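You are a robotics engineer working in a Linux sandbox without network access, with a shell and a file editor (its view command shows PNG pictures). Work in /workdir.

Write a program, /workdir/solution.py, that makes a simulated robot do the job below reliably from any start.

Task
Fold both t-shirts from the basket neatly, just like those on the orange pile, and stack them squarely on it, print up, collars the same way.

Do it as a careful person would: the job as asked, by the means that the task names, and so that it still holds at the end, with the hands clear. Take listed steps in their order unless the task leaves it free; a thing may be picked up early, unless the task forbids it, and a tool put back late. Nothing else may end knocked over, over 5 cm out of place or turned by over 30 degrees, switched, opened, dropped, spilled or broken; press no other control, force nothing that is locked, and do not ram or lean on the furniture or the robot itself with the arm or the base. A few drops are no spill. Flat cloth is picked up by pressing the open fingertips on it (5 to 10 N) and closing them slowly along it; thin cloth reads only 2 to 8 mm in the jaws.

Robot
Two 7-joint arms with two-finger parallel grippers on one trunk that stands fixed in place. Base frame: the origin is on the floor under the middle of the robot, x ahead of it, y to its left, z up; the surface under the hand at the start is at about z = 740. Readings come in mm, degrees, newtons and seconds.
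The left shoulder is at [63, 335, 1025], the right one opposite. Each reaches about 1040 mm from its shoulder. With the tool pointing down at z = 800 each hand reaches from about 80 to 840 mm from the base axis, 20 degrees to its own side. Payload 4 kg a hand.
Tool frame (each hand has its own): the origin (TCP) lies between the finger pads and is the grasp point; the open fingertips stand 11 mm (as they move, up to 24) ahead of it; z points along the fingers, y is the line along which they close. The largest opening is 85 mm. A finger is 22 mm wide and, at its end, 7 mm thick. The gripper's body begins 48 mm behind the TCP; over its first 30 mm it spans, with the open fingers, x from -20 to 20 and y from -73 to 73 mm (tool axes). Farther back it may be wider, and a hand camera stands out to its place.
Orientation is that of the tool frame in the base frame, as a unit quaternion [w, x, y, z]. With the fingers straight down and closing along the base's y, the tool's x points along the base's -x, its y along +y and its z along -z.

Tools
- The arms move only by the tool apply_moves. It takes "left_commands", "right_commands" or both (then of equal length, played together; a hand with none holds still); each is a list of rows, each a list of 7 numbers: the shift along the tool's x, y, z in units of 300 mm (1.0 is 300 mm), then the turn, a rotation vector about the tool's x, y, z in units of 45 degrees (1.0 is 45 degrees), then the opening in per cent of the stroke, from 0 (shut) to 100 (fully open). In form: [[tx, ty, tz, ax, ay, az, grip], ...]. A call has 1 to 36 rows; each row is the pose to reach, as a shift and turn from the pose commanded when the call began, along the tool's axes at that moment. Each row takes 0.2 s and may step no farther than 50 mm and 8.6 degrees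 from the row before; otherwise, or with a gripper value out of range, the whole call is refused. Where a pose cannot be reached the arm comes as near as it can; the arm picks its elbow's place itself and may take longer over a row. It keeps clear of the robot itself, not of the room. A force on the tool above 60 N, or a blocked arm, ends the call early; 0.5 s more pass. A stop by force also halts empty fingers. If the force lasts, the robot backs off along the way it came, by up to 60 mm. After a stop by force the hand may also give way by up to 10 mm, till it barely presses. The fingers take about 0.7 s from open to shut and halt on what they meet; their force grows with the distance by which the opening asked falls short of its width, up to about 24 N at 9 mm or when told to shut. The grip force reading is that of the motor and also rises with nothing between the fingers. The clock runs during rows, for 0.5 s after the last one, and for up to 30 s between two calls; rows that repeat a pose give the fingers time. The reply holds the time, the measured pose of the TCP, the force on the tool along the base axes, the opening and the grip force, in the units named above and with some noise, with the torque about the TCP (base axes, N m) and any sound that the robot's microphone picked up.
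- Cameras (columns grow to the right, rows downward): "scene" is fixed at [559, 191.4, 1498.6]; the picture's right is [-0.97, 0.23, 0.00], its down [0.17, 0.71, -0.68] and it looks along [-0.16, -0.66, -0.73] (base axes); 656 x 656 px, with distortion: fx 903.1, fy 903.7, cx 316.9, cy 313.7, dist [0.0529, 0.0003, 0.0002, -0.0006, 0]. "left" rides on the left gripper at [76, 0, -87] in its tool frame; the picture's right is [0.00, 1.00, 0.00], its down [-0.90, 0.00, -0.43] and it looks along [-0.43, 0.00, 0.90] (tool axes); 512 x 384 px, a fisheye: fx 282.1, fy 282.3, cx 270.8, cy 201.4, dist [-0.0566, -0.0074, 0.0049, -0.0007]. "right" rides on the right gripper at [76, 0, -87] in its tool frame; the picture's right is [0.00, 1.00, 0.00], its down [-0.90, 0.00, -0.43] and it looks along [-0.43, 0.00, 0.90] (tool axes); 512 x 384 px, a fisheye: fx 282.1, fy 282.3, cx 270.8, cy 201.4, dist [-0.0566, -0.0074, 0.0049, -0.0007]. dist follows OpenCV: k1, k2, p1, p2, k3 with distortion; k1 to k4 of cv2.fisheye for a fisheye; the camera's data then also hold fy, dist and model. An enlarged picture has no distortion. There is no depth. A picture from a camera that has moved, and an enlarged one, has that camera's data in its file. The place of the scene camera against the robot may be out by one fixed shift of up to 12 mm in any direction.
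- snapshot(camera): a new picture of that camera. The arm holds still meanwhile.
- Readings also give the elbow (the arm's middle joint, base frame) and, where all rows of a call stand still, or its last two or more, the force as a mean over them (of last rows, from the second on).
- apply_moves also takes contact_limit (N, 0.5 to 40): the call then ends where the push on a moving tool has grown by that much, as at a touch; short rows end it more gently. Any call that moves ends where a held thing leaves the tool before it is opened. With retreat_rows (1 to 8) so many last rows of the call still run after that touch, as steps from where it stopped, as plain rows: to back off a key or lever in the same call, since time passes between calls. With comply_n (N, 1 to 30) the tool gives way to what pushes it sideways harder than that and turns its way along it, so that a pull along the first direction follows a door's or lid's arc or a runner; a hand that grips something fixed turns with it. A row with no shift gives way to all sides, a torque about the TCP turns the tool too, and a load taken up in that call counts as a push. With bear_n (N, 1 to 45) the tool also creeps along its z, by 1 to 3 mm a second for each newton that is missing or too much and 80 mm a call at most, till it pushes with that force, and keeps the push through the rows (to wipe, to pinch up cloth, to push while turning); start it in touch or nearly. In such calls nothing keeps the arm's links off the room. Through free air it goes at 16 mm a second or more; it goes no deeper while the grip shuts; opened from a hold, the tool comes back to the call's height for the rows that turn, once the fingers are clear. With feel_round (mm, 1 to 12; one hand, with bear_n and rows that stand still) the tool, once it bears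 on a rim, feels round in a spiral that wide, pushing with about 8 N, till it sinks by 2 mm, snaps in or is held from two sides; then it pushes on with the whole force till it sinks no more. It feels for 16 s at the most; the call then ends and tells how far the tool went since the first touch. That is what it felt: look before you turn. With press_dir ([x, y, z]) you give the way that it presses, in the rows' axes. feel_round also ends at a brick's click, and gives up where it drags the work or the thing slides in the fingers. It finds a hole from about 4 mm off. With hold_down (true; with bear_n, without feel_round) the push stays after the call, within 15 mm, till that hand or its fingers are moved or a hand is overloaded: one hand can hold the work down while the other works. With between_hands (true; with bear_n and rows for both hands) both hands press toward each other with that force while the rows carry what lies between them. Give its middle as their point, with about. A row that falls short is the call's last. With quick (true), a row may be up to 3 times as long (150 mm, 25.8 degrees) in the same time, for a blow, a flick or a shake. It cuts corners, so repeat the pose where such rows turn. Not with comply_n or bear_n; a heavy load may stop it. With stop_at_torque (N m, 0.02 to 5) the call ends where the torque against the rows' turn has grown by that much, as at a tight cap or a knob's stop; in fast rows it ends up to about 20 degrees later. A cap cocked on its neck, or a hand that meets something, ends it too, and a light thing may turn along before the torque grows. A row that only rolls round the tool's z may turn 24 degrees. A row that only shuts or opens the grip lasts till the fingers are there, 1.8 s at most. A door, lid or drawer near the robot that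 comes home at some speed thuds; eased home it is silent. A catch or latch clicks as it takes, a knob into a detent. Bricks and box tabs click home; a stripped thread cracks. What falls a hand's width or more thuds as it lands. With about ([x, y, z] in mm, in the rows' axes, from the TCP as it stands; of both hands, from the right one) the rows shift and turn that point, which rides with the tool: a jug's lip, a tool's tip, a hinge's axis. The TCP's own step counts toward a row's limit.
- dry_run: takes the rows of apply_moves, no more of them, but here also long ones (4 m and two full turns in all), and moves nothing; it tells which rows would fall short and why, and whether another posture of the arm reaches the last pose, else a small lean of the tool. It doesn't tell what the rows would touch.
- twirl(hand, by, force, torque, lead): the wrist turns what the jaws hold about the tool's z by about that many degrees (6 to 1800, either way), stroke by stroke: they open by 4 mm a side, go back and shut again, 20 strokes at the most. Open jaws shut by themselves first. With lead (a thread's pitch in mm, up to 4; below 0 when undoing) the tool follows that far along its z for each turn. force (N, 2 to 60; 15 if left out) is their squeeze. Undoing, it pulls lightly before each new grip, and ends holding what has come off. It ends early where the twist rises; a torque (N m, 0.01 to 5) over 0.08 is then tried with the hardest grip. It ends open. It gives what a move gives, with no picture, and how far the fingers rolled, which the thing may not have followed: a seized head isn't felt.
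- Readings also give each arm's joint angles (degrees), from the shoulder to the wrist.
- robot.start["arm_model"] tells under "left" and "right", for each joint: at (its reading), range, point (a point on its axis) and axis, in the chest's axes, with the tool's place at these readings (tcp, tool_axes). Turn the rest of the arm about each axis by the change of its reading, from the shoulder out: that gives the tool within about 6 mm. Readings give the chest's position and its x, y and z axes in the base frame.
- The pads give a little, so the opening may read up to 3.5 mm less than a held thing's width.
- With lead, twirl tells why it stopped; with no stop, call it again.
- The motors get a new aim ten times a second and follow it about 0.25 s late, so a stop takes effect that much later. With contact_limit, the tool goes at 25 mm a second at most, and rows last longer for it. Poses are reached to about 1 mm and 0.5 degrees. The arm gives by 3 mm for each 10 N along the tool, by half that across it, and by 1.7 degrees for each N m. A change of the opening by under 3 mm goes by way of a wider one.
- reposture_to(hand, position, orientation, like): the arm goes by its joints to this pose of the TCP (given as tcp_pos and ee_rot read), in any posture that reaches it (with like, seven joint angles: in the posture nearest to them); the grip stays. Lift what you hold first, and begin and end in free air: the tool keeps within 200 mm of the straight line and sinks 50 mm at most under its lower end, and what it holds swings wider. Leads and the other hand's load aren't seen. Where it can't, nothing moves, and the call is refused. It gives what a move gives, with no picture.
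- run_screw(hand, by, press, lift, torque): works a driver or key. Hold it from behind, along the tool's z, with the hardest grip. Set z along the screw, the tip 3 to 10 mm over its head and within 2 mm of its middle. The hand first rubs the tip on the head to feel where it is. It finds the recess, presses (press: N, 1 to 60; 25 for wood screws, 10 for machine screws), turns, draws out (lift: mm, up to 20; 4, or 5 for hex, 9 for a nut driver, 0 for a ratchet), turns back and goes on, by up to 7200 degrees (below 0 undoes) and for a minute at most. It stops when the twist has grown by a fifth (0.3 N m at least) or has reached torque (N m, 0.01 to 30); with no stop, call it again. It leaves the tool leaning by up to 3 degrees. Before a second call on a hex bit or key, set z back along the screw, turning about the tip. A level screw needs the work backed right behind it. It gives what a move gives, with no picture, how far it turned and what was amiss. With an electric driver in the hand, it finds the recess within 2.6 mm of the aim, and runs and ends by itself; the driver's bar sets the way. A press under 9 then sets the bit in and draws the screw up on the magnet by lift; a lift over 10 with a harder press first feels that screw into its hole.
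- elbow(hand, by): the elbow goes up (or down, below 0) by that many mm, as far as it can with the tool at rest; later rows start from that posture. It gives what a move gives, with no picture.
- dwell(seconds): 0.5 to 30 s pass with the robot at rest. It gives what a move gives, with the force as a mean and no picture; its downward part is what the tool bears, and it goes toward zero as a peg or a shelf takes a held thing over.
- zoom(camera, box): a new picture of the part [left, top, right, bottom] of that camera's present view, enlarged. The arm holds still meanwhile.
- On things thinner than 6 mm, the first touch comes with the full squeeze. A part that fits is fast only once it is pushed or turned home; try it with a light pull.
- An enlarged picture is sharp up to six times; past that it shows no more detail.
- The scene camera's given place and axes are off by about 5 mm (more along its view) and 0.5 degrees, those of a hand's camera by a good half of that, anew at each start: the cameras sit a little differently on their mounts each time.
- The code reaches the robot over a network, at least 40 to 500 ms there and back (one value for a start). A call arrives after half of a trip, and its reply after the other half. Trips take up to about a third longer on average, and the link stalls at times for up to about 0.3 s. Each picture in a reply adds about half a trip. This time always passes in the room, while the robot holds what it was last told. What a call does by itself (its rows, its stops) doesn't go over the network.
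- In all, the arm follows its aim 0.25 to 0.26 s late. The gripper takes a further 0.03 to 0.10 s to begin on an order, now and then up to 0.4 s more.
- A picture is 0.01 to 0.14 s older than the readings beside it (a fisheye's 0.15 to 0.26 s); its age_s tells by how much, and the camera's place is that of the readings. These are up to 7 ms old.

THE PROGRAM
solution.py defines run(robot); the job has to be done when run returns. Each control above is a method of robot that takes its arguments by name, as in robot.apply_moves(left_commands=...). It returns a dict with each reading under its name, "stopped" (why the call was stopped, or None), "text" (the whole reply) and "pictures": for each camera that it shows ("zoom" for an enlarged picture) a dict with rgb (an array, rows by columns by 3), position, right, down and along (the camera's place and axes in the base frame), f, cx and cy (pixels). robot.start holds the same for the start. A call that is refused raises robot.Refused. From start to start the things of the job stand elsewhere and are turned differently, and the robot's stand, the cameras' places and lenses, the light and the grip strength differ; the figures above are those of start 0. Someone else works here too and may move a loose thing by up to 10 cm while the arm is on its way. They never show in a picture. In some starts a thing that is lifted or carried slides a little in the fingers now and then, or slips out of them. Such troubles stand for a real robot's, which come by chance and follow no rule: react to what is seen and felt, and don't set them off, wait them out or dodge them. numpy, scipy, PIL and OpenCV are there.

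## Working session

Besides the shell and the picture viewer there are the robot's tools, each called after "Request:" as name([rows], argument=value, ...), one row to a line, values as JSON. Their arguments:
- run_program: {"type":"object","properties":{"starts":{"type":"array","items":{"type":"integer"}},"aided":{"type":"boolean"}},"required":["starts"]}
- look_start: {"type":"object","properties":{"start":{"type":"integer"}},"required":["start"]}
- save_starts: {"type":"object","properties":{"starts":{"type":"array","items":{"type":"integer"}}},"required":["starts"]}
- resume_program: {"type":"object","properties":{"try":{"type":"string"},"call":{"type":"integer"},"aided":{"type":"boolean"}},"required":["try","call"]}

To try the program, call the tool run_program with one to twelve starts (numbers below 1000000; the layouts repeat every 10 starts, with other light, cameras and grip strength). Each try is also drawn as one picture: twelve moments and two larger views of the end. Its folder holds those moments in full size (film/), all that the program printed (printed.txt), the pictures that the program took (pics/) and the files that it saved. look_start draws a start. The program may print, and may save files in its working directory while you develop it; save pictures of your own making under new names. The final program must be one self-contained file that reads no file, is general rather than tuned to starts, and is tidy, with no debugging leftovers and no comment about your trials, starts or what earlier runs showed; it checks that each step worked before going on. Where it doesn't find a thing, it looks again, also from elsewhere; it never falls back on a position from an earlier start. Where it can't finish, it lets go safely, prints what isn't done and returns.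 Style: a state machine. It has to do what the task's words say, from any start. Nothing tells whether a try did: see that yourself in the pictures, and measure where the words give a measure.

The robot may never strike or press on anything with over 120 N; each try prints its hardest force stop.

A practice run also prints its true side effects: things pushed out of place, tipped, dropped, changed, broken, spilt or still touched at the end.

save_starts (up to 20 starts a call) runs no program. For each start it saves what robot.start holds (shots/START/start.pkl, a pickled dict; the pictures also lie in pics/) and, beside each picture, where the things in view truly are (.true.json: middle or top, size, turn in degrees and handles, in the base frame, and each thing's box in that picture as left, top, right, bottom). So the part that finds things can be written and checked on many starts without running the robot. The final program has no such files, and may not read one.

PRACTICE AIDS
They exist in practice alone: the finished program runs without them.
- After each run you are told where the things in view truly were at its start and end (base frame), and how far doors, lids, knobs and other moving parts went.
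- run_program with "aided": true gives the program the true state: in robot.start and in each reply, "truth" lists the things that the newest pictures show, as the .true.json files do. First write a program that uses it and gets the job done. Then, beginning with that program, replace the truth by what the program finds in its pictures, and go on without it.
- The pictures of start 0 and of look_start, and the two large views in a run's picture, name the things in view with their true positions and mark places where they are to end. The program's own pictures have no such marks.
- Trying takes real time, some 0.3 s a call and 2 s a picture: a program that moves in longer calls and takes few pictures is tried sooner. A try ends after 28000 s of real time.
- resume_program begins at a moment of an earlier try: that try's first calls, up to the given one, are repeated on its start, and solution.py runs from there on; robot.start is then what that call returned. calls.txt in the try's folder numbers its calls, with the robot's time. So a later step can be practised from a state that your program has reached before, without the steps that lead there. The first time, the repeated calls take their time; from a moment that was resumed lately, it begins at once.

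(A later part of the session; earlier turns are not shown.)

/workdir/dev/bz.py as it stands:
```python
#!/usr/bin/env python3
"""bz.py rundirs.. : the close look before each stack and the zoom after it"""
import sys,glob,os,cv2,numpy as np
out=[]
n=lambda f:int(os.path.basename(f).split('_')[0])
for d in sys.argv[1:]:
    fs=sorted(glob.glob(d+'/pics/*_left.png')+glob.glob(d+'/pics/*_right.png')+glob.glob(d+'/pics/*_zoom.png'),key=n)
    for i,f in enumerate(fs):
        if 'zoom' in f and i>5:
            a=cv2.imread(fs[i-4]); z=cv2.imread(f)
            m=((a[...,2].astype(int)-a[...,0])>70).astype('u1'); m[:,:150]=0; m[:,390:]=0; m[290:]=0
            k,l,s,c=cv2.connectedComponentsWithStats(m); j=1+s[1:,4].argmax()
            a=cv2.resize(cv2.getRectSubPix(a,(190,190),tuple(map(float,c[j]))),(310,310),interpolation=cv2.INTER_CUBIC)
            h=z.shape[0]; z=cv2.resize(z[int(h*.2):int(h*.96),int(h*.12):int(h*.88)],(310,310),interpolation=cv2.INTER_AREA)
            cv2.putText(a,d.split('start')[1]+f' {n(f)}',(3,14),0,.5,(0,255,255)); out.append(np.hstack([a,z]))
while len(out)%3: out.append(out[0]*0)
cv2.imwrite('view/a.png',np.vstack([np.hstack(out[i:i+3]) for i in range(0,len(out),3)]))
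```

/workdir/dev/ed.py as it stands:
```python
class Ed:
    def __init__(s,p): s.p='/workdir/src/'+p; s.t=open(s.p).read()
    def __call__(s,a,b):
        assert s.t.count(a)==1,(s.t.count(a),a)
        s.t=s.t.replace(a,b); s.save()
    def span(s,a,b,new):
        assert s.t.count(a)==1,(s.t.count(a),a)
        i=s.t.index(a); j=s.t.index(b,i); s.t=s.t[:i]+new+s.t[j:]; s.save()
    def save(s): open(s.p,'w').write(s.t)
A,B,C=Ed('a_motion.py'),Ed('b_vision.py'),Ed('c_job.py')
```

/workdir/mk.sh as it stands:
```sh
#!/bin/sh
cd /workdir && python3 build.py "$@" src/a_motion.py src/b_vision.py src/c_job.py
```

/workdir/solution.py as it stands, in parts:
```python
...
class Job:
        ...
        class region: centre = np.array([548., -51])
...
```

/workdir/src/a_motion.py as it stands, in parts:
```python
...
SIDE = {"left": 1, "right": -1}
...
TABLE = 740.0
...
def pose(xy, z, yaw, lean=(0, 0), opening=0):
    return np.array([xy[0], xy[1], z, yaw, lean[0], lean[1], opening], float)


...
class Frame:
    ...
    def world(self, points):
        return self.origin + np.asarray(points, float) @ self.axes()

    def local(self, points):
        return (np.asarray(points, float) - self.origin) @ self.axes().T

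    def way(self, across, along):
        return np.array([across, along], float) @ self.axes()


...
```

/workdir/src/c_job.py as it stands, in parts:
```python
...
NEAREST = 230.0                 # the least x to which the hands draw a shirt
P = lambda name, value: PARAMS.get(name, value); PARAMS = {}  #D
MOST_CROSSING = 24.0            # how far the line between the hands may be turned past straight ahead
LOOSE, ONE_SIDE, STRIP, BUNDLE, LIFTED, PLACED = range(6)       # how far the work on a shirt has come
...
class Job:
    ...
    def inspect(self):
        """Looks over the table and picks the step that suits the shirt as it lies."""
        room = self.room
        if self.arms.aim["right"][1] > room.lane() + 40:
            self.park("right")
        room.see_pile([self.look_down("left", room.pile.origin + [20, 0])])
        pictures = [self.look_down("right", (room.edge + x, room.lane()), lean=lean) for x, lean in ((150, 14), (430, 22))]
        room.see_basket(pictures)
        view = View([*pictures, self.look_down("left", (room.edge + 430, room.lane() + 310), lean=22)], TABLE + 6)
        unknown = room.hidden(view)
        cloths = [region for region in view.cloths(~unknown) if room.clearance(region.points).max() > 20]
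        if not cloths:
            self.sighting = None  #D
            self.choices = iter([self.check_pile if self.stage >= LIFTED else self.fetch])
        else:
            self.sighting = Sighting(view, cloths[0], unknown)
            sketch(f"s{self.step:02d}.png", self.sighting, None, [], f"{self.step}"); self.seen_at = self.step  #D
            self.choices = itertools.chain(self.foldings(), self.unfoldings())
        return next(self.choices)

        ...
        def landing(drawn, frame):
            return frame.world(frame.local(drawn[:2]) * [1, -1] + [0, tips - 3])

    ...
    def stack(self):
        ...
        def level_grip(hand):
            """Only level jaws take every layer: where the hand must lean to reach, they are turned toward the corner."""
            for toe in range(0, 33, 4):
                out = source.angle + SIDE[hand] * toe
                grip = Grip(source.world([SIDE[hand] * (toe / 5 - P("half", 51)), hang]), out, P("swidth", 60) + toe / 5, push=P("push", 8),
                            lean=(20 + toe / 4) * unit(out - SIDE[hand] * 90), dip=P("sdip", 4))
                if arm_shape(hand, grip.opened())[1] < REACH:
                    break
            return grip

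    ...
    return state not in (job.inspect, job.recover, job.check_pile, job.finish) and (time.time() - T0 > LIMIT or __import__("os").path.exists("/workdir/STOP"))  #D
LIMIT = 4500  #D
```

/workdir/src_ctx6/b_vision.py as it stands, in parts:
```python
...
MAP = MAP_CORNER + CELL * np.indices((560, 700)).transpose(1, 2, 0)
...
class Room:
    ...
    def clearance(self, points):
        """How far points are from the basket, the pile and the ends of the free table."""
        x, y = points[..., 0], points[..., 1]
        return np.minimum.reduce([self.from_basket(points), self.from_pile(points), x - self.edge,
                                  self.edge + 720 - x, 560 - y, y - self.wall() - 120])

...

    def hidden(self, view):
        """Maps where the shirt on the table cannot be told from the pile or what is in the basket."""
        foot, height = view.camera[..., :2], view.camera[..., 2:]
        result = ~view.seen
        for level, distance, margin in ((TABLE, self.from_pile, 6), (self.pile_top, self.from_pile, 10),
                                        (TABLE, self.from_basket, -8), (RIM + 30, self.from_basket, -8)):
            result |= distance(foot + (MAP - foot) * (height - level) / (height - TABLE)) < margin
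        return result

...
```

```bash
cd /workdir && PYTHONPATH=dev python3 - <<'E'
from ed import *
import re
C('P("sdip", 4)','5')
C.t=re.sub(r'P\("\w+", (\d+)\)',r'\1',C.t); C('P = lambda name, value: PARAMS.get(name, value); PARAMS = {}  #D\n','')
C('''        unknown = room.hidden(view)
        cloths = [region for region in view.cloths(~unknown) if room.clearance(region.points).max() > 20]''','''        unknown, free = room.hidden(view), ~room.hidden(view, 45) & (room.clearance(MAP) > 20)
        cloths = [region for region in view.cloths(~unknown) if (region.mask & free).any()]''')
B('def hidden(self, view):','def hidden(self, view, bulge=0.0):')
B('(self.pile_top, self.from_pile, 10)','(self.pile_top + bulge, self.from_pile, 10)')
C('LIMIT = 4500','LIMIT = 5400')
C('''"""Only level jaws take every layer: where the hand must lean to reach, they are turned toward the corner."""''','''"""Jaws that lean away miss the lowest layer: where the hand must lean to reach, they are turned toward the corner."""''')
E
./mk.sh; export OMP_NUM_THREADS=1; (python3 dev/fake.py 022 122 222 322 422 > /tmp/f1 2>&1 &) ; python3 dev/fake.py 522 622 722 822 922 > /tmp/f2 2>&1; sleep 20; cat /tmp/f1 /tmp/f2 | cut -c1-250; for n in 0 1 2 3 4 5 6 7 8 9; do grep -A9 "== .* stack" /tmp/fake${n}22/log.txt | grep plan | head -1 | cut -c1-200; done
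```

```text
022 survey fetch spreadH (spreadS^) turn_asideS^ spreadH^ first second in_half stack check_pile fetch stretch spreadS first second in_half stack check_pile finish t=636 real=68
   wall gap 178 ups 0
122 survey fetch spreadH (spreadS^) turn_asideS^ spreadH^ first second in_half stack check_pile fetch stretch spreadS first second in_half stack check_pile finish t=633 real=77
   wall gap 158 ups 0
222 survey fetch spreadH (spreadS^) turn_asideS^ spreadH^ first second in_half stack check_pile fetch stretch spreadS first second in_half stack check_pile finish t=628 real=83
   wall gap 127 ups 0
322 survey fetch spreadH (spreadS^) turn_asideS^ spreadH^ first second in_half stack check_pile fetch stretch spreadS first second in_half stack check_pile finish t=627 real=76
   wall gap 160 ups 0
422 survey fetch spreadH (spreadS^) turn_asideS^ spreadH^ first second in_half stack check_pile fetch stretch spreadS first second in_half stack check_pile finish t=632 real=68
   wall gap 141 ups 0
522 survey fetch stretch spreadS^ (spreadH^) (spreadS^) turn_asideS^ spreadH^ first second in_half stack check_pile fetch stretch spreadS first second in_half stack check_pile finish t=681 real=81
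   wall gap 179 ups 0
622 survey fetch spreadH (spreadS^) turn_asideS^ spreadH^ first second in_half stack check_pile fetch stretch spreadS first second in_half stack check_pile finish t=630 real=74
   wall gap 160 ups 0
722 survey fetch spreadH (spreadS^) turn_asideS^ spreadH^ first second in_half stack check_pile fetch stretch spreadS first second in_half stack check_pile finish t=640 real=69
   wall gap 136 ups 0
822 survey fetch spreadH (spreadS^) turn_asideS^ spreadH^ first second in_half stack check_pile fetch stretch spreadS first second in_half stack check_pile finish t=637 real=68
   wall gap 159 ups 0
922 survey fetch spreadH (spreadS^) turn_asideS^ spreadH^ first second in_half stack check_pile fetch stretch spreadS first second in_half stack check_pile finish t=623 real=75
   wall gap 128 ups 0
  plan 0.1 0.1 Frame(([299.7, 217.6]), angle=23.94) {'left': (([783., -40.]), 31, ([121.,  14., -30.])), 'right': (([ 782., -129.]), -33, ([57., 10., 22.]))}
  plan 0.2 0.2 Frame(([433. , 249.6]), angle=21.98) {'left': (([590.,  36.]), 15, ([105.,   1., -22.])), 'right': (([617., -62.]), 15, ([285., -10.,  19.]))}
  plan 0.2 0.2 Frame(([431.6, 308. ]), angle=21.01) {'left': (([572., 117.]), 20, ([110.,   2., -21.])), 'right': (([607.,  21.]), 20, ([290., -12.,  19.]))}
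  plan 0.1 0.1 Frame(([328.6, 193.2]), angle=-3.01) {'left': (([762., -31.]), 28, ([118.,  11., -28.])), 'right': (([ 755., -123.]), -24, ([66.,  5., 21.]))}
  plan 0.3 0.3 Frame(([395.3, 311.4]), angle=2.07) {'left': (([598., 101.]), 15, ([105.,  -0., -18.])), 'right': (([624.,   3.]), 15, ([285., -11.,  22.]))}
  plan 0.1 0.1 Frame(([318. , 183.7]), angle=19.95) {'left': (([685.,  31.]), 15, ([105.,  -1., -17.])), 'right': (([710., -63.]), -9, ([261.,  -1.,  22.]))}
  plan 0.3 0.3 Frame(([365.4, 259.4]), angle=15.03) {'left': (([719.,  71.]), 14, ([104.,   1., -25.])), 'right': (([735., -23.]), -22, ([68.,  4., 25.]))}
  plan 0.1 0.1 Frame(([260.2, 240. ]), angle=6.11) {'left': (([777.,  28.]), 28, ([118.,  11., -27.])), 'right': (([772., -61.]), -32, ([58.,  9., 22.]))}
  plan 0.2 0.2 Frame(([423.8, 252.1]), angle=10.86) {'left': (([709.,  82.]), 20, ([110.,   2., -21.])), 'right': (([742.,  -8.]), -12, ([78.,  5., 33.]))}
  plan 0.2 0.2 Frame(([463.9, 352.8]), angle=16.05) {'left': (([705., 153.]), 10, ([100.,  -1., -24.])), 'right': (([722.,  59.]), -22, ([68.,  6., 27.]))}
```

```bash
cd /workdir && sed -n '/== .* fold_in_half/,/== .* check_pile/p' /tmp/fake022/log.txt | grep -v travel | sed -E 's/ err \[[^]]*\]//g; s/([0-9]{2,})\.[0-9]*/\1/g; s/ +/ /g' | cut -c1-200 | head -24
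```

```text
== 15 fold_in_half t=264 real=28
 plan 0.1 0.1 Frame(([684, -80 ]), angle=180) {'left': (([358, -14]), 165, ([435, 1., -13])), 'right': (([ 358, -145]), 195, ([285, 1., 13]))}
 271: 3 rows 1.4s/0 | l [338 -9. 808 435 0.8 -13] o 40 F [0. 0. 0.] E [ 217 199 1393] d-0 | r [ 338 -150 808 285 0.8 13] o 40 F [0. 0. 0.] E [ 212 -290 1415] d0 
 272: 2 rows 1.2s/0 | l [338 -9. 750 435 0.8 -13] o 40 F [0. 0. 0.] E [ 261 176 1361] d-0 | r [ 338 -150 750 285 0.8 13] o 40 F [0. 0. 0.] E [ 286 -295 1378] d0 
 273: 3 rows 1.4s/0 | l [338 -9. 742 435 0.8 -13] o 40 F [0. 0. 0.] E [ 268 173 1356] d-0 | r [ 338 -150 742 285 0.8 13] o 40 F [0. 0. 0.] E [ 297 -297 1371] d0 
 274: 2 rows 1.2s/0 | l [338 -9. 739 435 0.8 -13] o 40 F [0. 0. 0.] E [ 269 172 1354] d-0 | r [ 338 -150 739 285 0.8 13] o 40 F [0. 0. 0.] E [ 301 -298 1369] d0 
 276: 2 rows 1.2s/0 | l [338 -9. 737 435 0.8 -13] o 40 F [0. 0. 0.] E [ 271 171 1352] d-0 | r [ 338 -150 737 285 0.8 13] o 40 F [0. 0. 0.] E [ 304 -299 1367] d0 
 278: 9 rows 2.6s/0 | l [358 -13 745 435 0.8 -13] o 5 F [0. 0. 0.] E [ 272 173 1353] d-0 | r [ 358 -145 745 285 0.8 13] o 5 F [0. 0. 0.] E [ 294 -287 1372] d0 
 282: 14 rows 3.6s/0 | l [543 -11 867 435 -21 -18] o 5 F [0. 0. 0.] E [ 396 227 1257] d-0 | r [ 543 -147 867 285 -23 16] o 5 F [0. 0. 0.] E [ 387 -282 1286] d0 
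 glance 0.75 [ -2.3 -68] -6.20
 284: 9 rows 2.6s/0 | l [797 -16 764 435 10 -31] o 5 F [0. 0. 0.] E [ 457 257 1143] d-0 | r [ 795 -152 764 285 6.9 21] o 5 F [0. 0. 0.] E [ 457 -303 1163] d0 
 287: 8 rows 2.4s/0 | l [839 -10 887 435 20 -33] o 85 F [0. 0. 0.] E [ 437 267 1201] d-0 | r [ 838 -154 886 285 17 23 ] o 85 F [0. 0. 0.] E [ 431 -308 1223] d0 
== 16 inspect t=287 real=32
 basket 2.5 Frame(([ 460, -474]), angle=0)
== 17 stack t=299 real=33
 bundle (Frame(([726, -83]), angle=-0.65), ([172, 208]), ([694, -84])) 0.17
 plan 0.1 0.1 Frame(([299, 217]), angle=23) {'left': (([783, -40]), 31, ([121, 14, -30])), 'right': (([ 782, -129]), -33, ([57, 10, 22]))}
 315: 3 rows 1.4s/0 | l [813 -25 807 121 14 -29] o 66 F [0. 0. 0.] E [ 444 230 1165] d-0 | r [ 811 -144 805 57 9.6 21] o 66 F [0. 0. 0.] E [ 452 -302 1177] d0 
 316: 2 rows 1.2s/0 | l [813 -25 749 121 14 -29] o 66 F [0. 0. 0.] E [ 453 229 1136] d-0 | r [ 811 -144 747 57 9.6 21] o 66 F [0. 0. 0.] E [ 461 -303 1151] d0 
 318: 3 rows 1.4s/0 | l [813 -25 741 121 14 -29] o 66 F [0. 0. 0.] E [ 454 229 1131] d-0 | r [ 811 -144 739 57 9.6 21] o 66 F [0. 0. 0.] E [ 462 -303 1147] d0 
 319: 2 rows 1.2s/0 | l [813 -25 738 121 14 -29] o 66 F [0. 0. 0.] E [ 455 229 1130] d-0 | r [ 811 -144 737 57 9.6 21] o 66 F [0. 0. 0.] E [ 462 -303 1146] d0 
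 320: 2 rows 1.2s/0 | l [813 -25 736 121 14 -29] o 66 F [0. 0. 0.] E [ 455 229 1129] d-0 | r [ 811 -144 734 57 9.6 21] o 66 F [0. 0. 0.] E [ 463 -303 1144] d0 
 323: 9 rows 2.6s/0 | l [783 -39 748 121 14 -29] o 5 F [0. 0. 0.] E [ 441 224 1168] d-0 | r [ 782 -128 746 57 9.6 21] o 5 F [0. 0. 0.] E [ 447 -297 1186] d0 
 325: 8 rows 2.4s/0 | l [ 642 -34 1005 121 5.4 -26 ] o 5 F [0. 0. 0.] E [ 323 230 1338] d-0 | r [ 641 -131 1005 57 0.2 22] o 5 F [0. 0. 0.] E [ 331 -307 1346] d0 
```

```bash
cd /workdir && PYTHONPATH=dev python3 - <<'E'
from ed import *
C('''        middle = strip.local((grips["left"].spot + grips["right"].spot) / 2) * [0, 1]
''','''        spots = {hand: strip.local(grip.spot) + [2 * SIDE[hand], 0] for hand, grip in grips.items()}
        middle = (spots["left"] + spots["right"]) * [0, 0.5]
''')
C('''        def landing(drawn, frame):
            return frame.world(frame.local(drawn[:2]) * [1, -1] + [0, tips - 3])''','''        def landing(hand, frame):
            return frame.world(spots[hand] * [1, -1] + [0, tips - 3])''')
C('''                drawn = pose(frame.world(strip.local(grip.spot) + [2 * side, 0]), TABLE + 30,
                             first[3] + frame.angle - strip.angle, frame.way(-side * 15, 20))''','''                drawn = pose(frame.world(spots[hand]), TABLE + 30, first[3] + frame.angle - strip.angle, frame.way(-side * 15, 20))''')
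C('pose(landing(drawn, frame),','pose(landing(hand, frame),')
C('''        for path in paths.values():
            path[7:, :2] += np.outer((0.7, 1, 1), landing(path[1], found) - path[-1, :2])''','''        for hand, path in paths.items():
            path[7:, :2] += np.outer((0.7, 1, 1), landing(hand, found) - path[-1, :2])''')
E
./mk.sh; OMP_NUM_THREADS=1 python3 dev/fake.py 101
```

```text
101 survey fetch spreadH^ first second in_half stack check_pile finish t=263 real=29
   wall gap 158 ups 0
```

Request:
run_program(starts=[61,62,63,64,67,69])

```text
start 61: the program ran to its end; ended at 825 s after 352 calls; force stops 0; side effects: none; picture: runs/028_start61/film.png
truly, at the start (base frame, mm): orange t-shirt middle [719.0, -409.0, 770.0], its own corners (two of the hem, then the upper outer ends) [[702.0, -401.0, 745.0], [736.0, -460.0, 745.0], [757.0, -497.0, 749.0], [654.0, -336.0, 745.0]], the middle of its top edge [719.0, -524.0, 745.0], 24% lying open; orange t-shirt middle [480.0, -415.0, 766.0], its own corners (two of the hem, then the upper outer ends) [[532.0, -409.0, 749.0], [513.0, -417.0, 746.0], [444.0, -357.0, 745.0], [564.0, -494.0, 745.0]], the middle of its top edge [432.0, -459.0, 746.0], 23% lying open; shirt basket middle [605.0, -424.0, 765.0], turned -91.0 degrees; folded orange t-shirt middle [520.0, 285.0, 771.0], turned -68.0 degrees
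truly, at the end (base frame, mm): orange t-shirt middle [510.0, 286.0, 821.0], its own corners (two of the hem, then the upper outer ends) [[579.0, 372.0, 814.0], [620.0, 296.0, 826.0], [513.0, 256.0, 824.0], [464.0, 293.0, 814.0]], the middle of its top edge [607.0, 322.0, 823.0], 25% lying open; orange t-shirt middle [518.0, 289.0, 795.0], its own corners (two of the hem, then the upper outer ends) [[599.0, 340.0, 790.0], [628.0, 284.0, 793.0], [471.0, 368.0, 799.0], [516.0, 279.0, 794.0]], the middle of its top edge [625.0, 298.0, 800.0], 23% lying open; folded orange t-shirt middle [521.0, 285.0, 771.0], turned -68.0 degrees; folded orange t-shirt middle [528.0, 293.0, 750.0], turned -70.0 degrees; shirt basket middle [605.0, -424.0, 765.0], turned -91.0 degrees
survey fetch stretch spreadH^ spreadS first second in_half stack check_pile fetch stretch spreadS spreadH first second in_half stack check_pile finish t=825 real=4664

start 62: the program ran to its end; ended at 938 s after 331 calls; force stops 0; side effects: none; picture: runs/028_start62/film.png
truly, at the start (base frame, mm): orange t-shirt middle [732.0, -304.0, 770.0], its own corners (two of the hem, then the upper outer ends) [[715.0, -297.0, 745.0], [750.0, -354.0, 745.0], [772.0, -390.0, 749.0], [665.0, -232.0, 745.0]], the middle of its top edge [735.0, -419.0, 745.0], 24% lying open; orange t-shirt middle [494.0, -315.0, 766.0], its own corners (two of the hem, then the upper outer ends) [[545.0, -308.0, 749.0], [526.0, -316.0, 746.0], [455.0, -258.0, 745.0], [579.0, -392.0, 745.0]], the middle of its top edge [446.0, -360.0, 746.0], 23% lying open
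truly, at the end (base frame, mm): orange t-shirt middle [516.0, 336.0, 820.0], its own corners (two of the hem, then the upper outer ends) [[597.0, 400.0, 816.0], [630.0, 357.0, 815.0], [461.0, 327.0, 818.0], [492.0, 353.0, 828.0]], the middle of its top edge [610.0, 365.0, 825.0], 26% lying open; orange t-shirt middle [516.0, 340.0, 794.0], its own corners (two of the hem, then the upper outer ends) [[605.0, 409.0, 794.0], [631.0, 354.0, 794.0], [472.0, 337.0, 786.0], [531.0, 310.0, 794.0]], the middle of its top edge [611.0, 362.0, 800.0], 25% lying open; folded orange t-shirt middle [520.0, 342.0, 771.0], turned -69.0 degrees; folded orange t-shirt middle [528.0, 350.0, 750.0], turned -71.0 degrees; shirt basket middle [618.0, -321.0, 765.0], turned -89.0 degrees
survey fetch spreadS^ spreadH first second in_half stack check_pile fetch stretch spreadS spreadH first second in_half stack check_pile finish t=938 real=4910

start 63: the program ran to its end; ended at 833 s after 342 calls; force stops 0; side effects: none; picture: runs/028_start63/film.png
truly, at the start (base frame, mm): orange t-shirt middle [633.0, -411.0, 770.0], its own corners (two of the hem, then the upper outer ends) [[616.0, -403.0, 745.0], [650.0, -461.0, 745.0], [672.0, -498.0, 749.0], [568.0, -337.0, 745.0]], the middle of its top edge [634.0, -526.0, 745.0], 24% lying open; orange t-shirt middle [394.0, -418.0, 766.0], its own corners (two of the hem, then the upper outer ends) [[446.0, -411.0, 749.0], [427.0, -419.0, 746.0], [357.0, -360.0, 745.0], [479.0, -496.0, 745.0]], the middle of its top edge [346.0, -462.0, 746.0], 22% lying open; shirt basket middle [519.0, -426.0, 765.0], turned -90.0 degrees; folded orange t-shirt middle [423.0, 188.0, 771.0], turned -93.0 degrees; folded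 orange t-shirt middle [433.0, 189.0, 750.0], turned -95.0 degrees
truly, at the end (base frame, mm): orange t-shirt middle [410.0, 189.0, 820.0], its own corners (two of the hem, then the upper outer ends) [[511.0, 220.0, 824.0], [518.0, 165.0, 814.0], [384.0, 183.0, 821.0], [411.0, 172.0, 833.0]], the middle of its top edge [515.0, 188.0, 825.0], 26% lying open; orange t-shirt middle [417.0, 191.0, 793.0], its own corners (two of the hem, then the upper outer ends) [[515.0, 220.0, 789.0], [515.0, 167.0, 789.0], [400.0, 121.0, 789.0], [405.0, 237.0, 792.0]], the middle of its top edge [520.0, 180.0, 789.0], 26% lying open; shirt basket middle [519.0, -426.0, 765.0], turned -90.0 degrees; folded orange t-shirt middle [423.0, 188.0, 771.0], turned -93.0 degrees; folded orange t-shirt middle [433.0, 189.0, 750.0], turned -95.0 degrees
survey fetch spreadS^ spreadH first second in_half stack check_pile fetch spreadS stretch spreadS^ spreadH first second in_half stack check_pile finish t=833 real=4633

start 64: the program ran to its end; ended at 888 s after 369 calls; force stops 0; side effects: none; picture: runs/028_start64/film.png
truly, at the start (base frame, mm): orange t-shirt middle [676.0, -356.0, 770.0], its own corners (two of the hem, then the upper outer ends) [[658.0, -349.0, 745.0], [693.0, -407.0, 745.0], [715.0, -443.0, 749.0], [609.0, -284.0, 745.0]], the middle of its top edge [677.0, -471.0, 745.0], 24% lying open; orange t-shirt middle [437.0, -365.0, 766.0], its own corners (two of the hem, then the upper outer ends) [[489.0, -358.0, 749.0], [470.0, -367.0, 746.0], [399.0, -308.0, 745.0], [522.0, -443.0, 745.0]], the middle of its top edge [389.0, -410.0, 746.0], 23% lying open; shirt basket middle [561.0, -373.0, 765.0], turned -90.0 degrees;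 folded orange t-shirt middle [490.0, 315.0, 771.0], turned -88.0 degrees; folded orange t-shirt middle [500.0, 320.0, 750.0], turned -90.0 degrees
truly, at the end (base frame, mm): orange t-shirt middle [486.0, 306.0, 818.0], its own corners (two of the hem, then the upper outer ends) [[592.0, 329.0, 807.0], [587.0, 300.0, 808.0], [443.0, 276.0, 818.0], [479.0, 325.0, 815.0]], the middle of its top edge [592.0, 311.0, 815.0], 24% lying open; orange t-shirt middle [479.0, 323.0, 792.0], its own corners (two of the hem, then the upper outer ends) [[590.0, 360.0, 794.0], [580.0, 291.0, 791.0], [451.0, 275.0, 790.0], [463.0, 322.0, 799.0]], the middle of its top edge [578.0, 309.0, 793.0], 28% lying open; folded orange t-shirt middle [490.0, 315.0, 771.0], turned -88.0 degrees; folded orange t-shirt middle [500.0, 320.0, 750.0], turned -90.0 degrees; shirt basket middle [561.0, -373.0, 765.0], turned -90.0 degrees
survey fetch stretch spreadH^ spreadS spreadH first second in_half stack check_pile fetch stretch spreadS spreadH first second in_half stack check_pile finish t=888 real=4850

start 67: the program ran to its end; ended at 1198 s after 416 calls; force stops 0; side effects: none; picture: runs/028_start67/film.png
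truly, at the start (base frame, mm): orange t-shirt middle [576.0, -352.0, 770.0], its own corners (two of the hem, then the upper outer ends) [[559.0, -344.0, 745.0], [593.0, -403.0, 745.0], [615.0, -439.0, 749.0], [510.0, -279.0, 745.0]], the middle of its top edge [577.0, -467.0, 745.0], 24% lying open; orange t-shirt middle [337.0, -360.0, 766.0], its own corners (two of the hem, then the upper outer ends) [[389.0, -353.0, 749.0], [370.0, -362.0, 746.0], [300.0, -303.0, 745.0], [422.0, -438.0, 745.0]], the middle of its top edge [289.0, -405.0, 746.0], 23% lying open; shirt basket middle [462.0, -368.0, 765.0], turned -90.0 degrees; folded orange t-shirt middle [354.0, 250.0, 771.0], turned -84.0 degrees; folded orange t-shirt middle [366.0, 259.0, 750.0], turned -87.0 degrees
truly, at the end (base frame, mm): orange t-shirt middle [614.0, 6.0, 745.0], its own corners (two of the hem, then the upper outer ends) [[865.0, 120.0, 752.0], [810.0, -173.0, 753.0], [491.0, -114.0, 741.0], [516.0, 143.0, 767.0]], the middle of its top edge [418.0, 35.0, 742.0], 89% lying open; orange t-shirt middle [350.0, 244.0, 796.0], its own corners (two of the hem, then the upper outer ends) [[438.0, 315.0, 786.0], [455.0, 228.0, 793.0], [329.0, 198.0, 791.0], [316.0, 270.0, 786.0]], the middle of its top edge [448.0, 259.0, 795.0], 25% lying open; folded orange t-shirt middle [354.0, 250.0, 771.0], turned -84.0 degrees; folded orange t-shirt middle [366.0, 259.0, 750.0], turned -87.0 degrees
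survey fetch spreadS^ spreadH first second in_half stack check_pile fetch stretch spreadS spreadH first second in_half stack draw_out spreadH stretch spreadH^ spreadS spreadH first t=1197 real=5518
Not done: 1 of 2 shirts are not folded and stacked.

start 69: the program ran to its end; ended at 936 s after 390 calls; force stops 0; side effects: none; picture: runs/028_start69/film.png
truly, at the start (base frame, mm): orange t-shirt middle [728.0, -306.0, 770.0], its own corners (two of the hem, then the upper outer ends) [[711.0, -299.0, 745.0], [746.0, -357.0, 745.0], [767.0, -393.0, 749.0], [662.0, -234.0, 745.0]], the middle of its top edge [730.0, -421.0, 745.0], 24% lying open; orange t-shirt middle [489.0, -316.0, 766.0], its own corners (two of the hem, then the upper outer ends) [[541.0, -309.0, 749.0], [522.0, -317.0, 746.0], [452.0, -259.0, 745.0], [575.0, -394.0, 745.0]], the middle of its top edge [442.0, -361.0, 746.0], 23% lying open; shirt basket middle [614.0, -323.0, 765.0], turned -90.0 degrees
truly, at the end (base frame, mm): orange t-shirt middle [558.0, 381.0, 819.0], its own corners (two of the hem, then the upper outer ends) [[650.0, 435.0, 816.0], [671.0, 384.0, 823.0], [524.0, 345.0, 810.0], [525.0, 412.0, 812.0]], the middle of its top edge [653.0, 407.0, 822.0], 24% lying open; orange t-shirt middle [560.0, 377.0, 792.0], its own corners (two of the hem, then the upper outer ends) [[639.0, 452.0, 790.0], [671.0, 394.0, 795.0], [558.0, 418.0, 794.0], [562.0, 342.0, 794.0]], the middle of its top edge [657.0, 417.0, 794.0], 26% lying open; folded orange t-shirt middle [564.0, 380.0, 771.0], turned -74.0 degrees; folded orange t-shirt middle [574.0, 392.0, 750.0], turned -76.0 degrees; shirt basket middle [614.0, -323.0, 765.0], turned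 -90.0 degrees
survey fetch stretch (spreadH^) turn_asideH^ spreadH spreadS spreadH first second in_half stack check_pile fetch stretch spreadS spreadH first second in_half stack check_pile finish t=936 real=4988
```

```bash
cd /workdir && ls runs | tail -12 && grep -n "bundle\|state\|->" runs/028_start67/log.txt | cut -c1-220 | tail -50
```

```text
023_start57
023_start59
024_start53
025_start53
026_start53
027_start53
028_start61
028_start62
028_start63
028_start64
028_start67
028_start69
141:  bundle (Frame(([569.2,   4.4]), angle=4.37), ([177.2, 207. ]), ([528.,   4.])) 3.38
326:  bundle (Frame(([599.7,   8.8]), angle=-21.04), ([196.2, 201.8]), ([564.,  24.])) 33.26
```

```bash
cd /workdir && python3 dev/bz.py runs/028_start* ; wc src/*.py; cat dev/lg.sh
```

```text
  416  2623 21120 src/a_motion.py
  386  2483 21070 src/b_vision.py
  576  3873 33130 src/c_job.py
 1378  8979 75320 total
# lg.sh rundir from to : compact log
sed -n "/^== $2 /,/^== $3 /p" runs/$1/log.txt | sed -E 's/ err \[[^]]*\]//g; s/([0-9]{2,})\.[0-9]*/\1/g; s/ +/ /g; s/\[ /[/g' | cut -c1-${W:-300}
```

View /workdir/view/a.png

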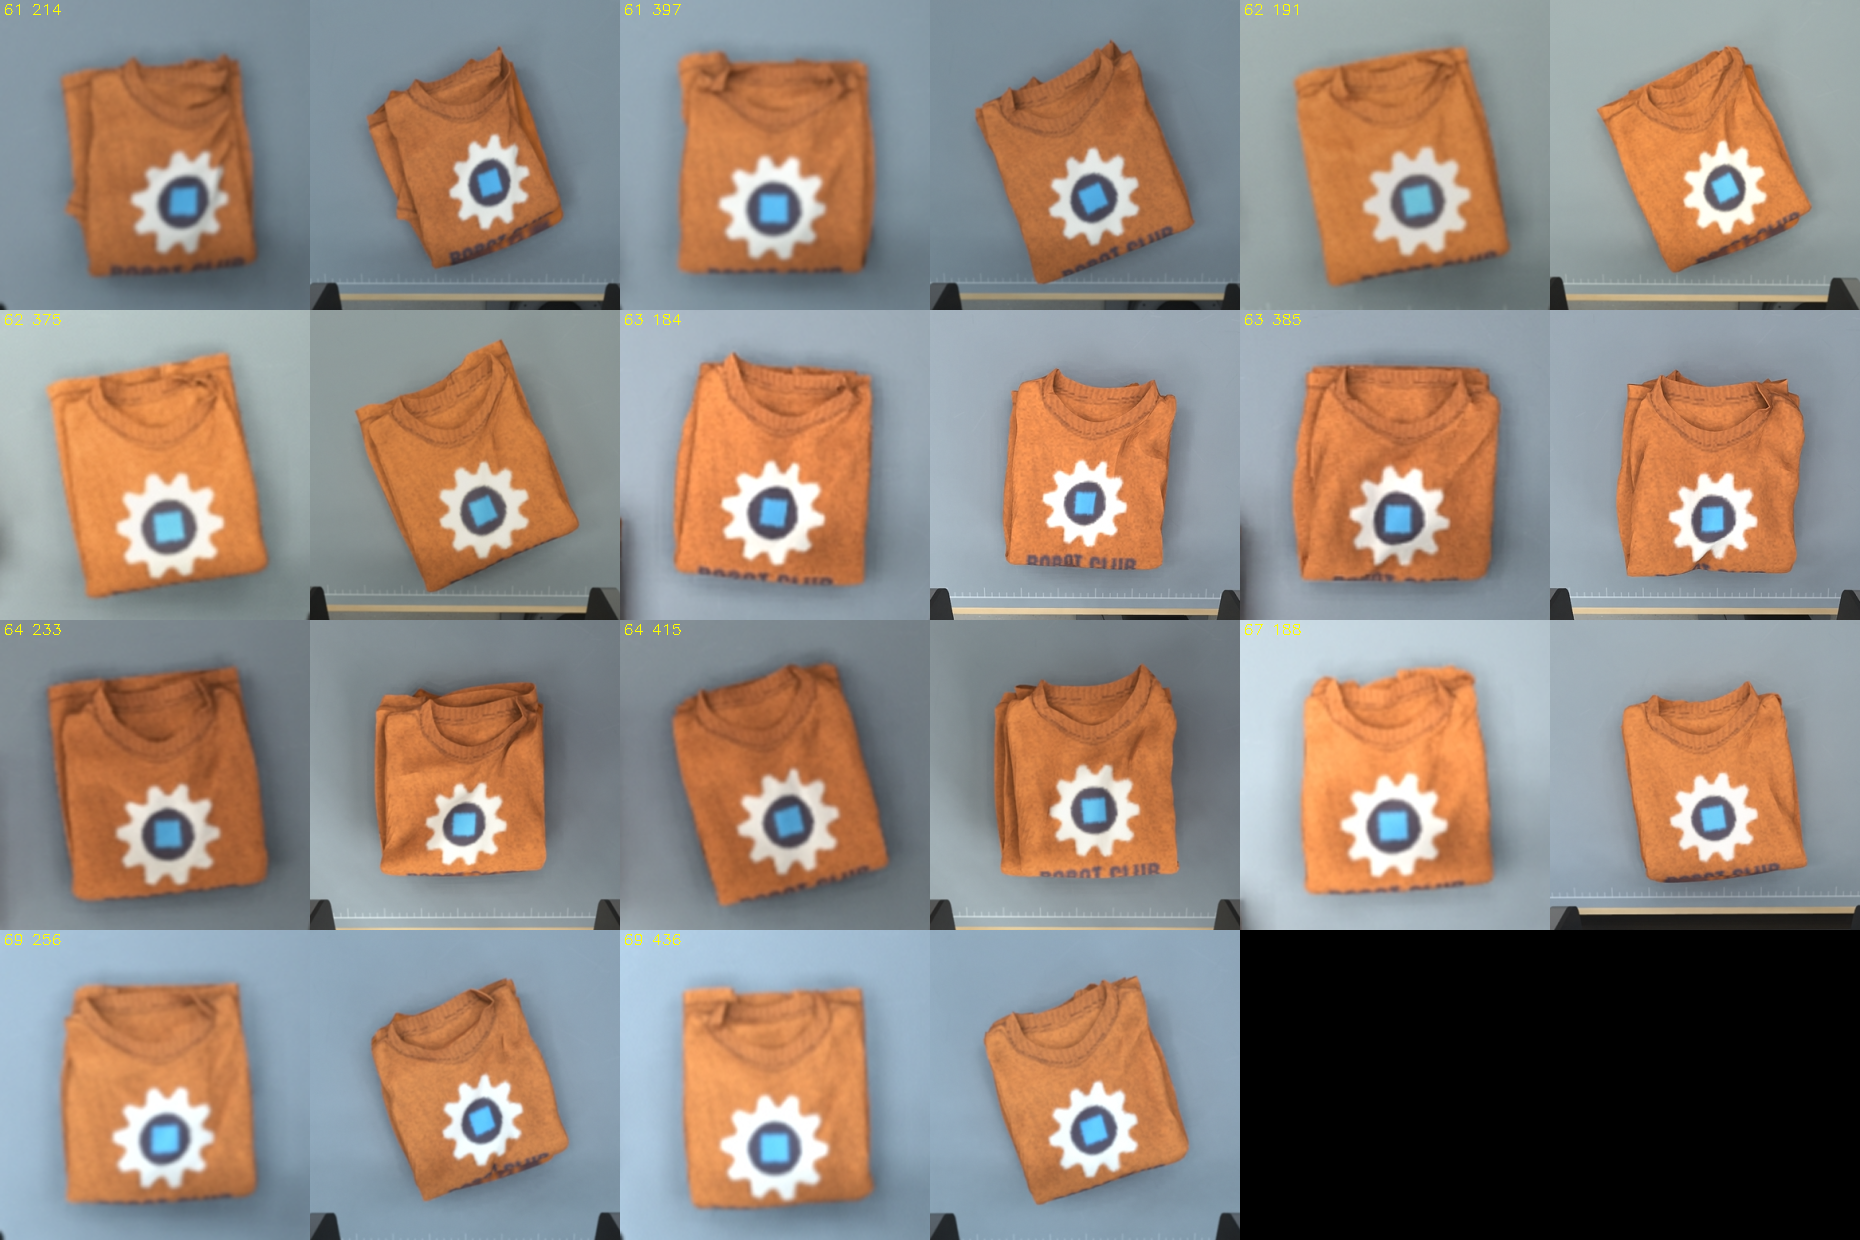

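```bash
cd /workdir && grep -n "^==" runs/028_start67/log.txt | cut -c1-100 | tail -32; ls runs/028_start67
```

```text
131:== 13 inspect t=342 real=2785
137:== 14 stack t=357 real=2801
157:== 15 check_pile t=405 real=3010
161:== 16 inspect t=416 real=3024
166:== 17 fetch t=429 real=3040
181:== 18 inspect t=471 real=3200
189:== 19 stretch t=484 real=3218
203:== 20 inspect t=523 real=3403
212:== 21 spread t=544 real=3432
225:== 22 inspect t=580 real=3573
233:== 23 spread t=600 real=3599
247:== 24 inspect t=640 real=3794
254:== 25 fold_first_side t=660 real=3823
266:== 26 inspect t=689 real=3986
274:== 27 fold_second_side t=708 real=4010
286:== 28 inspect t=736 real=4142
294:== 29 fold_in_half t=757 real=4172
316:== 30 inspect t=820 real=4389
322:== 31 stack t=836 real=4406
331:== 32 draw_out t=848 real=4419
343:== 33 inspect t=882 real=4599
351:== 34 spread t=897 real=4625
364:== 35 inspect t=937 real=4819
372:== 36 stretch t=956 real=4842
386:== 37 inspect t=998 real=4982
395:== 38 spread t=1022 real=5004
409:== 39 inspect t=1058 real=5143
417:== 40 spread t=1076 real=5159
430:== 41 inspect t=1117 real=5293
438:== 42 spread t=1136 real=5313
452:== 43 inspect t=1176 real=5495
459:== 44 fold_first_side t=1197 real=5518
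calls.txt
film
film.png
g12.png
g14.png
g29.png
log.txt
pics
printed.txt
s03.png
s05.png
s07.png
s09.png
s11.png
s13.png
s18.png
s20.png
s22.png
s24.png
s26.png
s28.png
s30.png
s33.png
s35.png
s37.png
s39.png
s41.png
s43.png
solution.py
```

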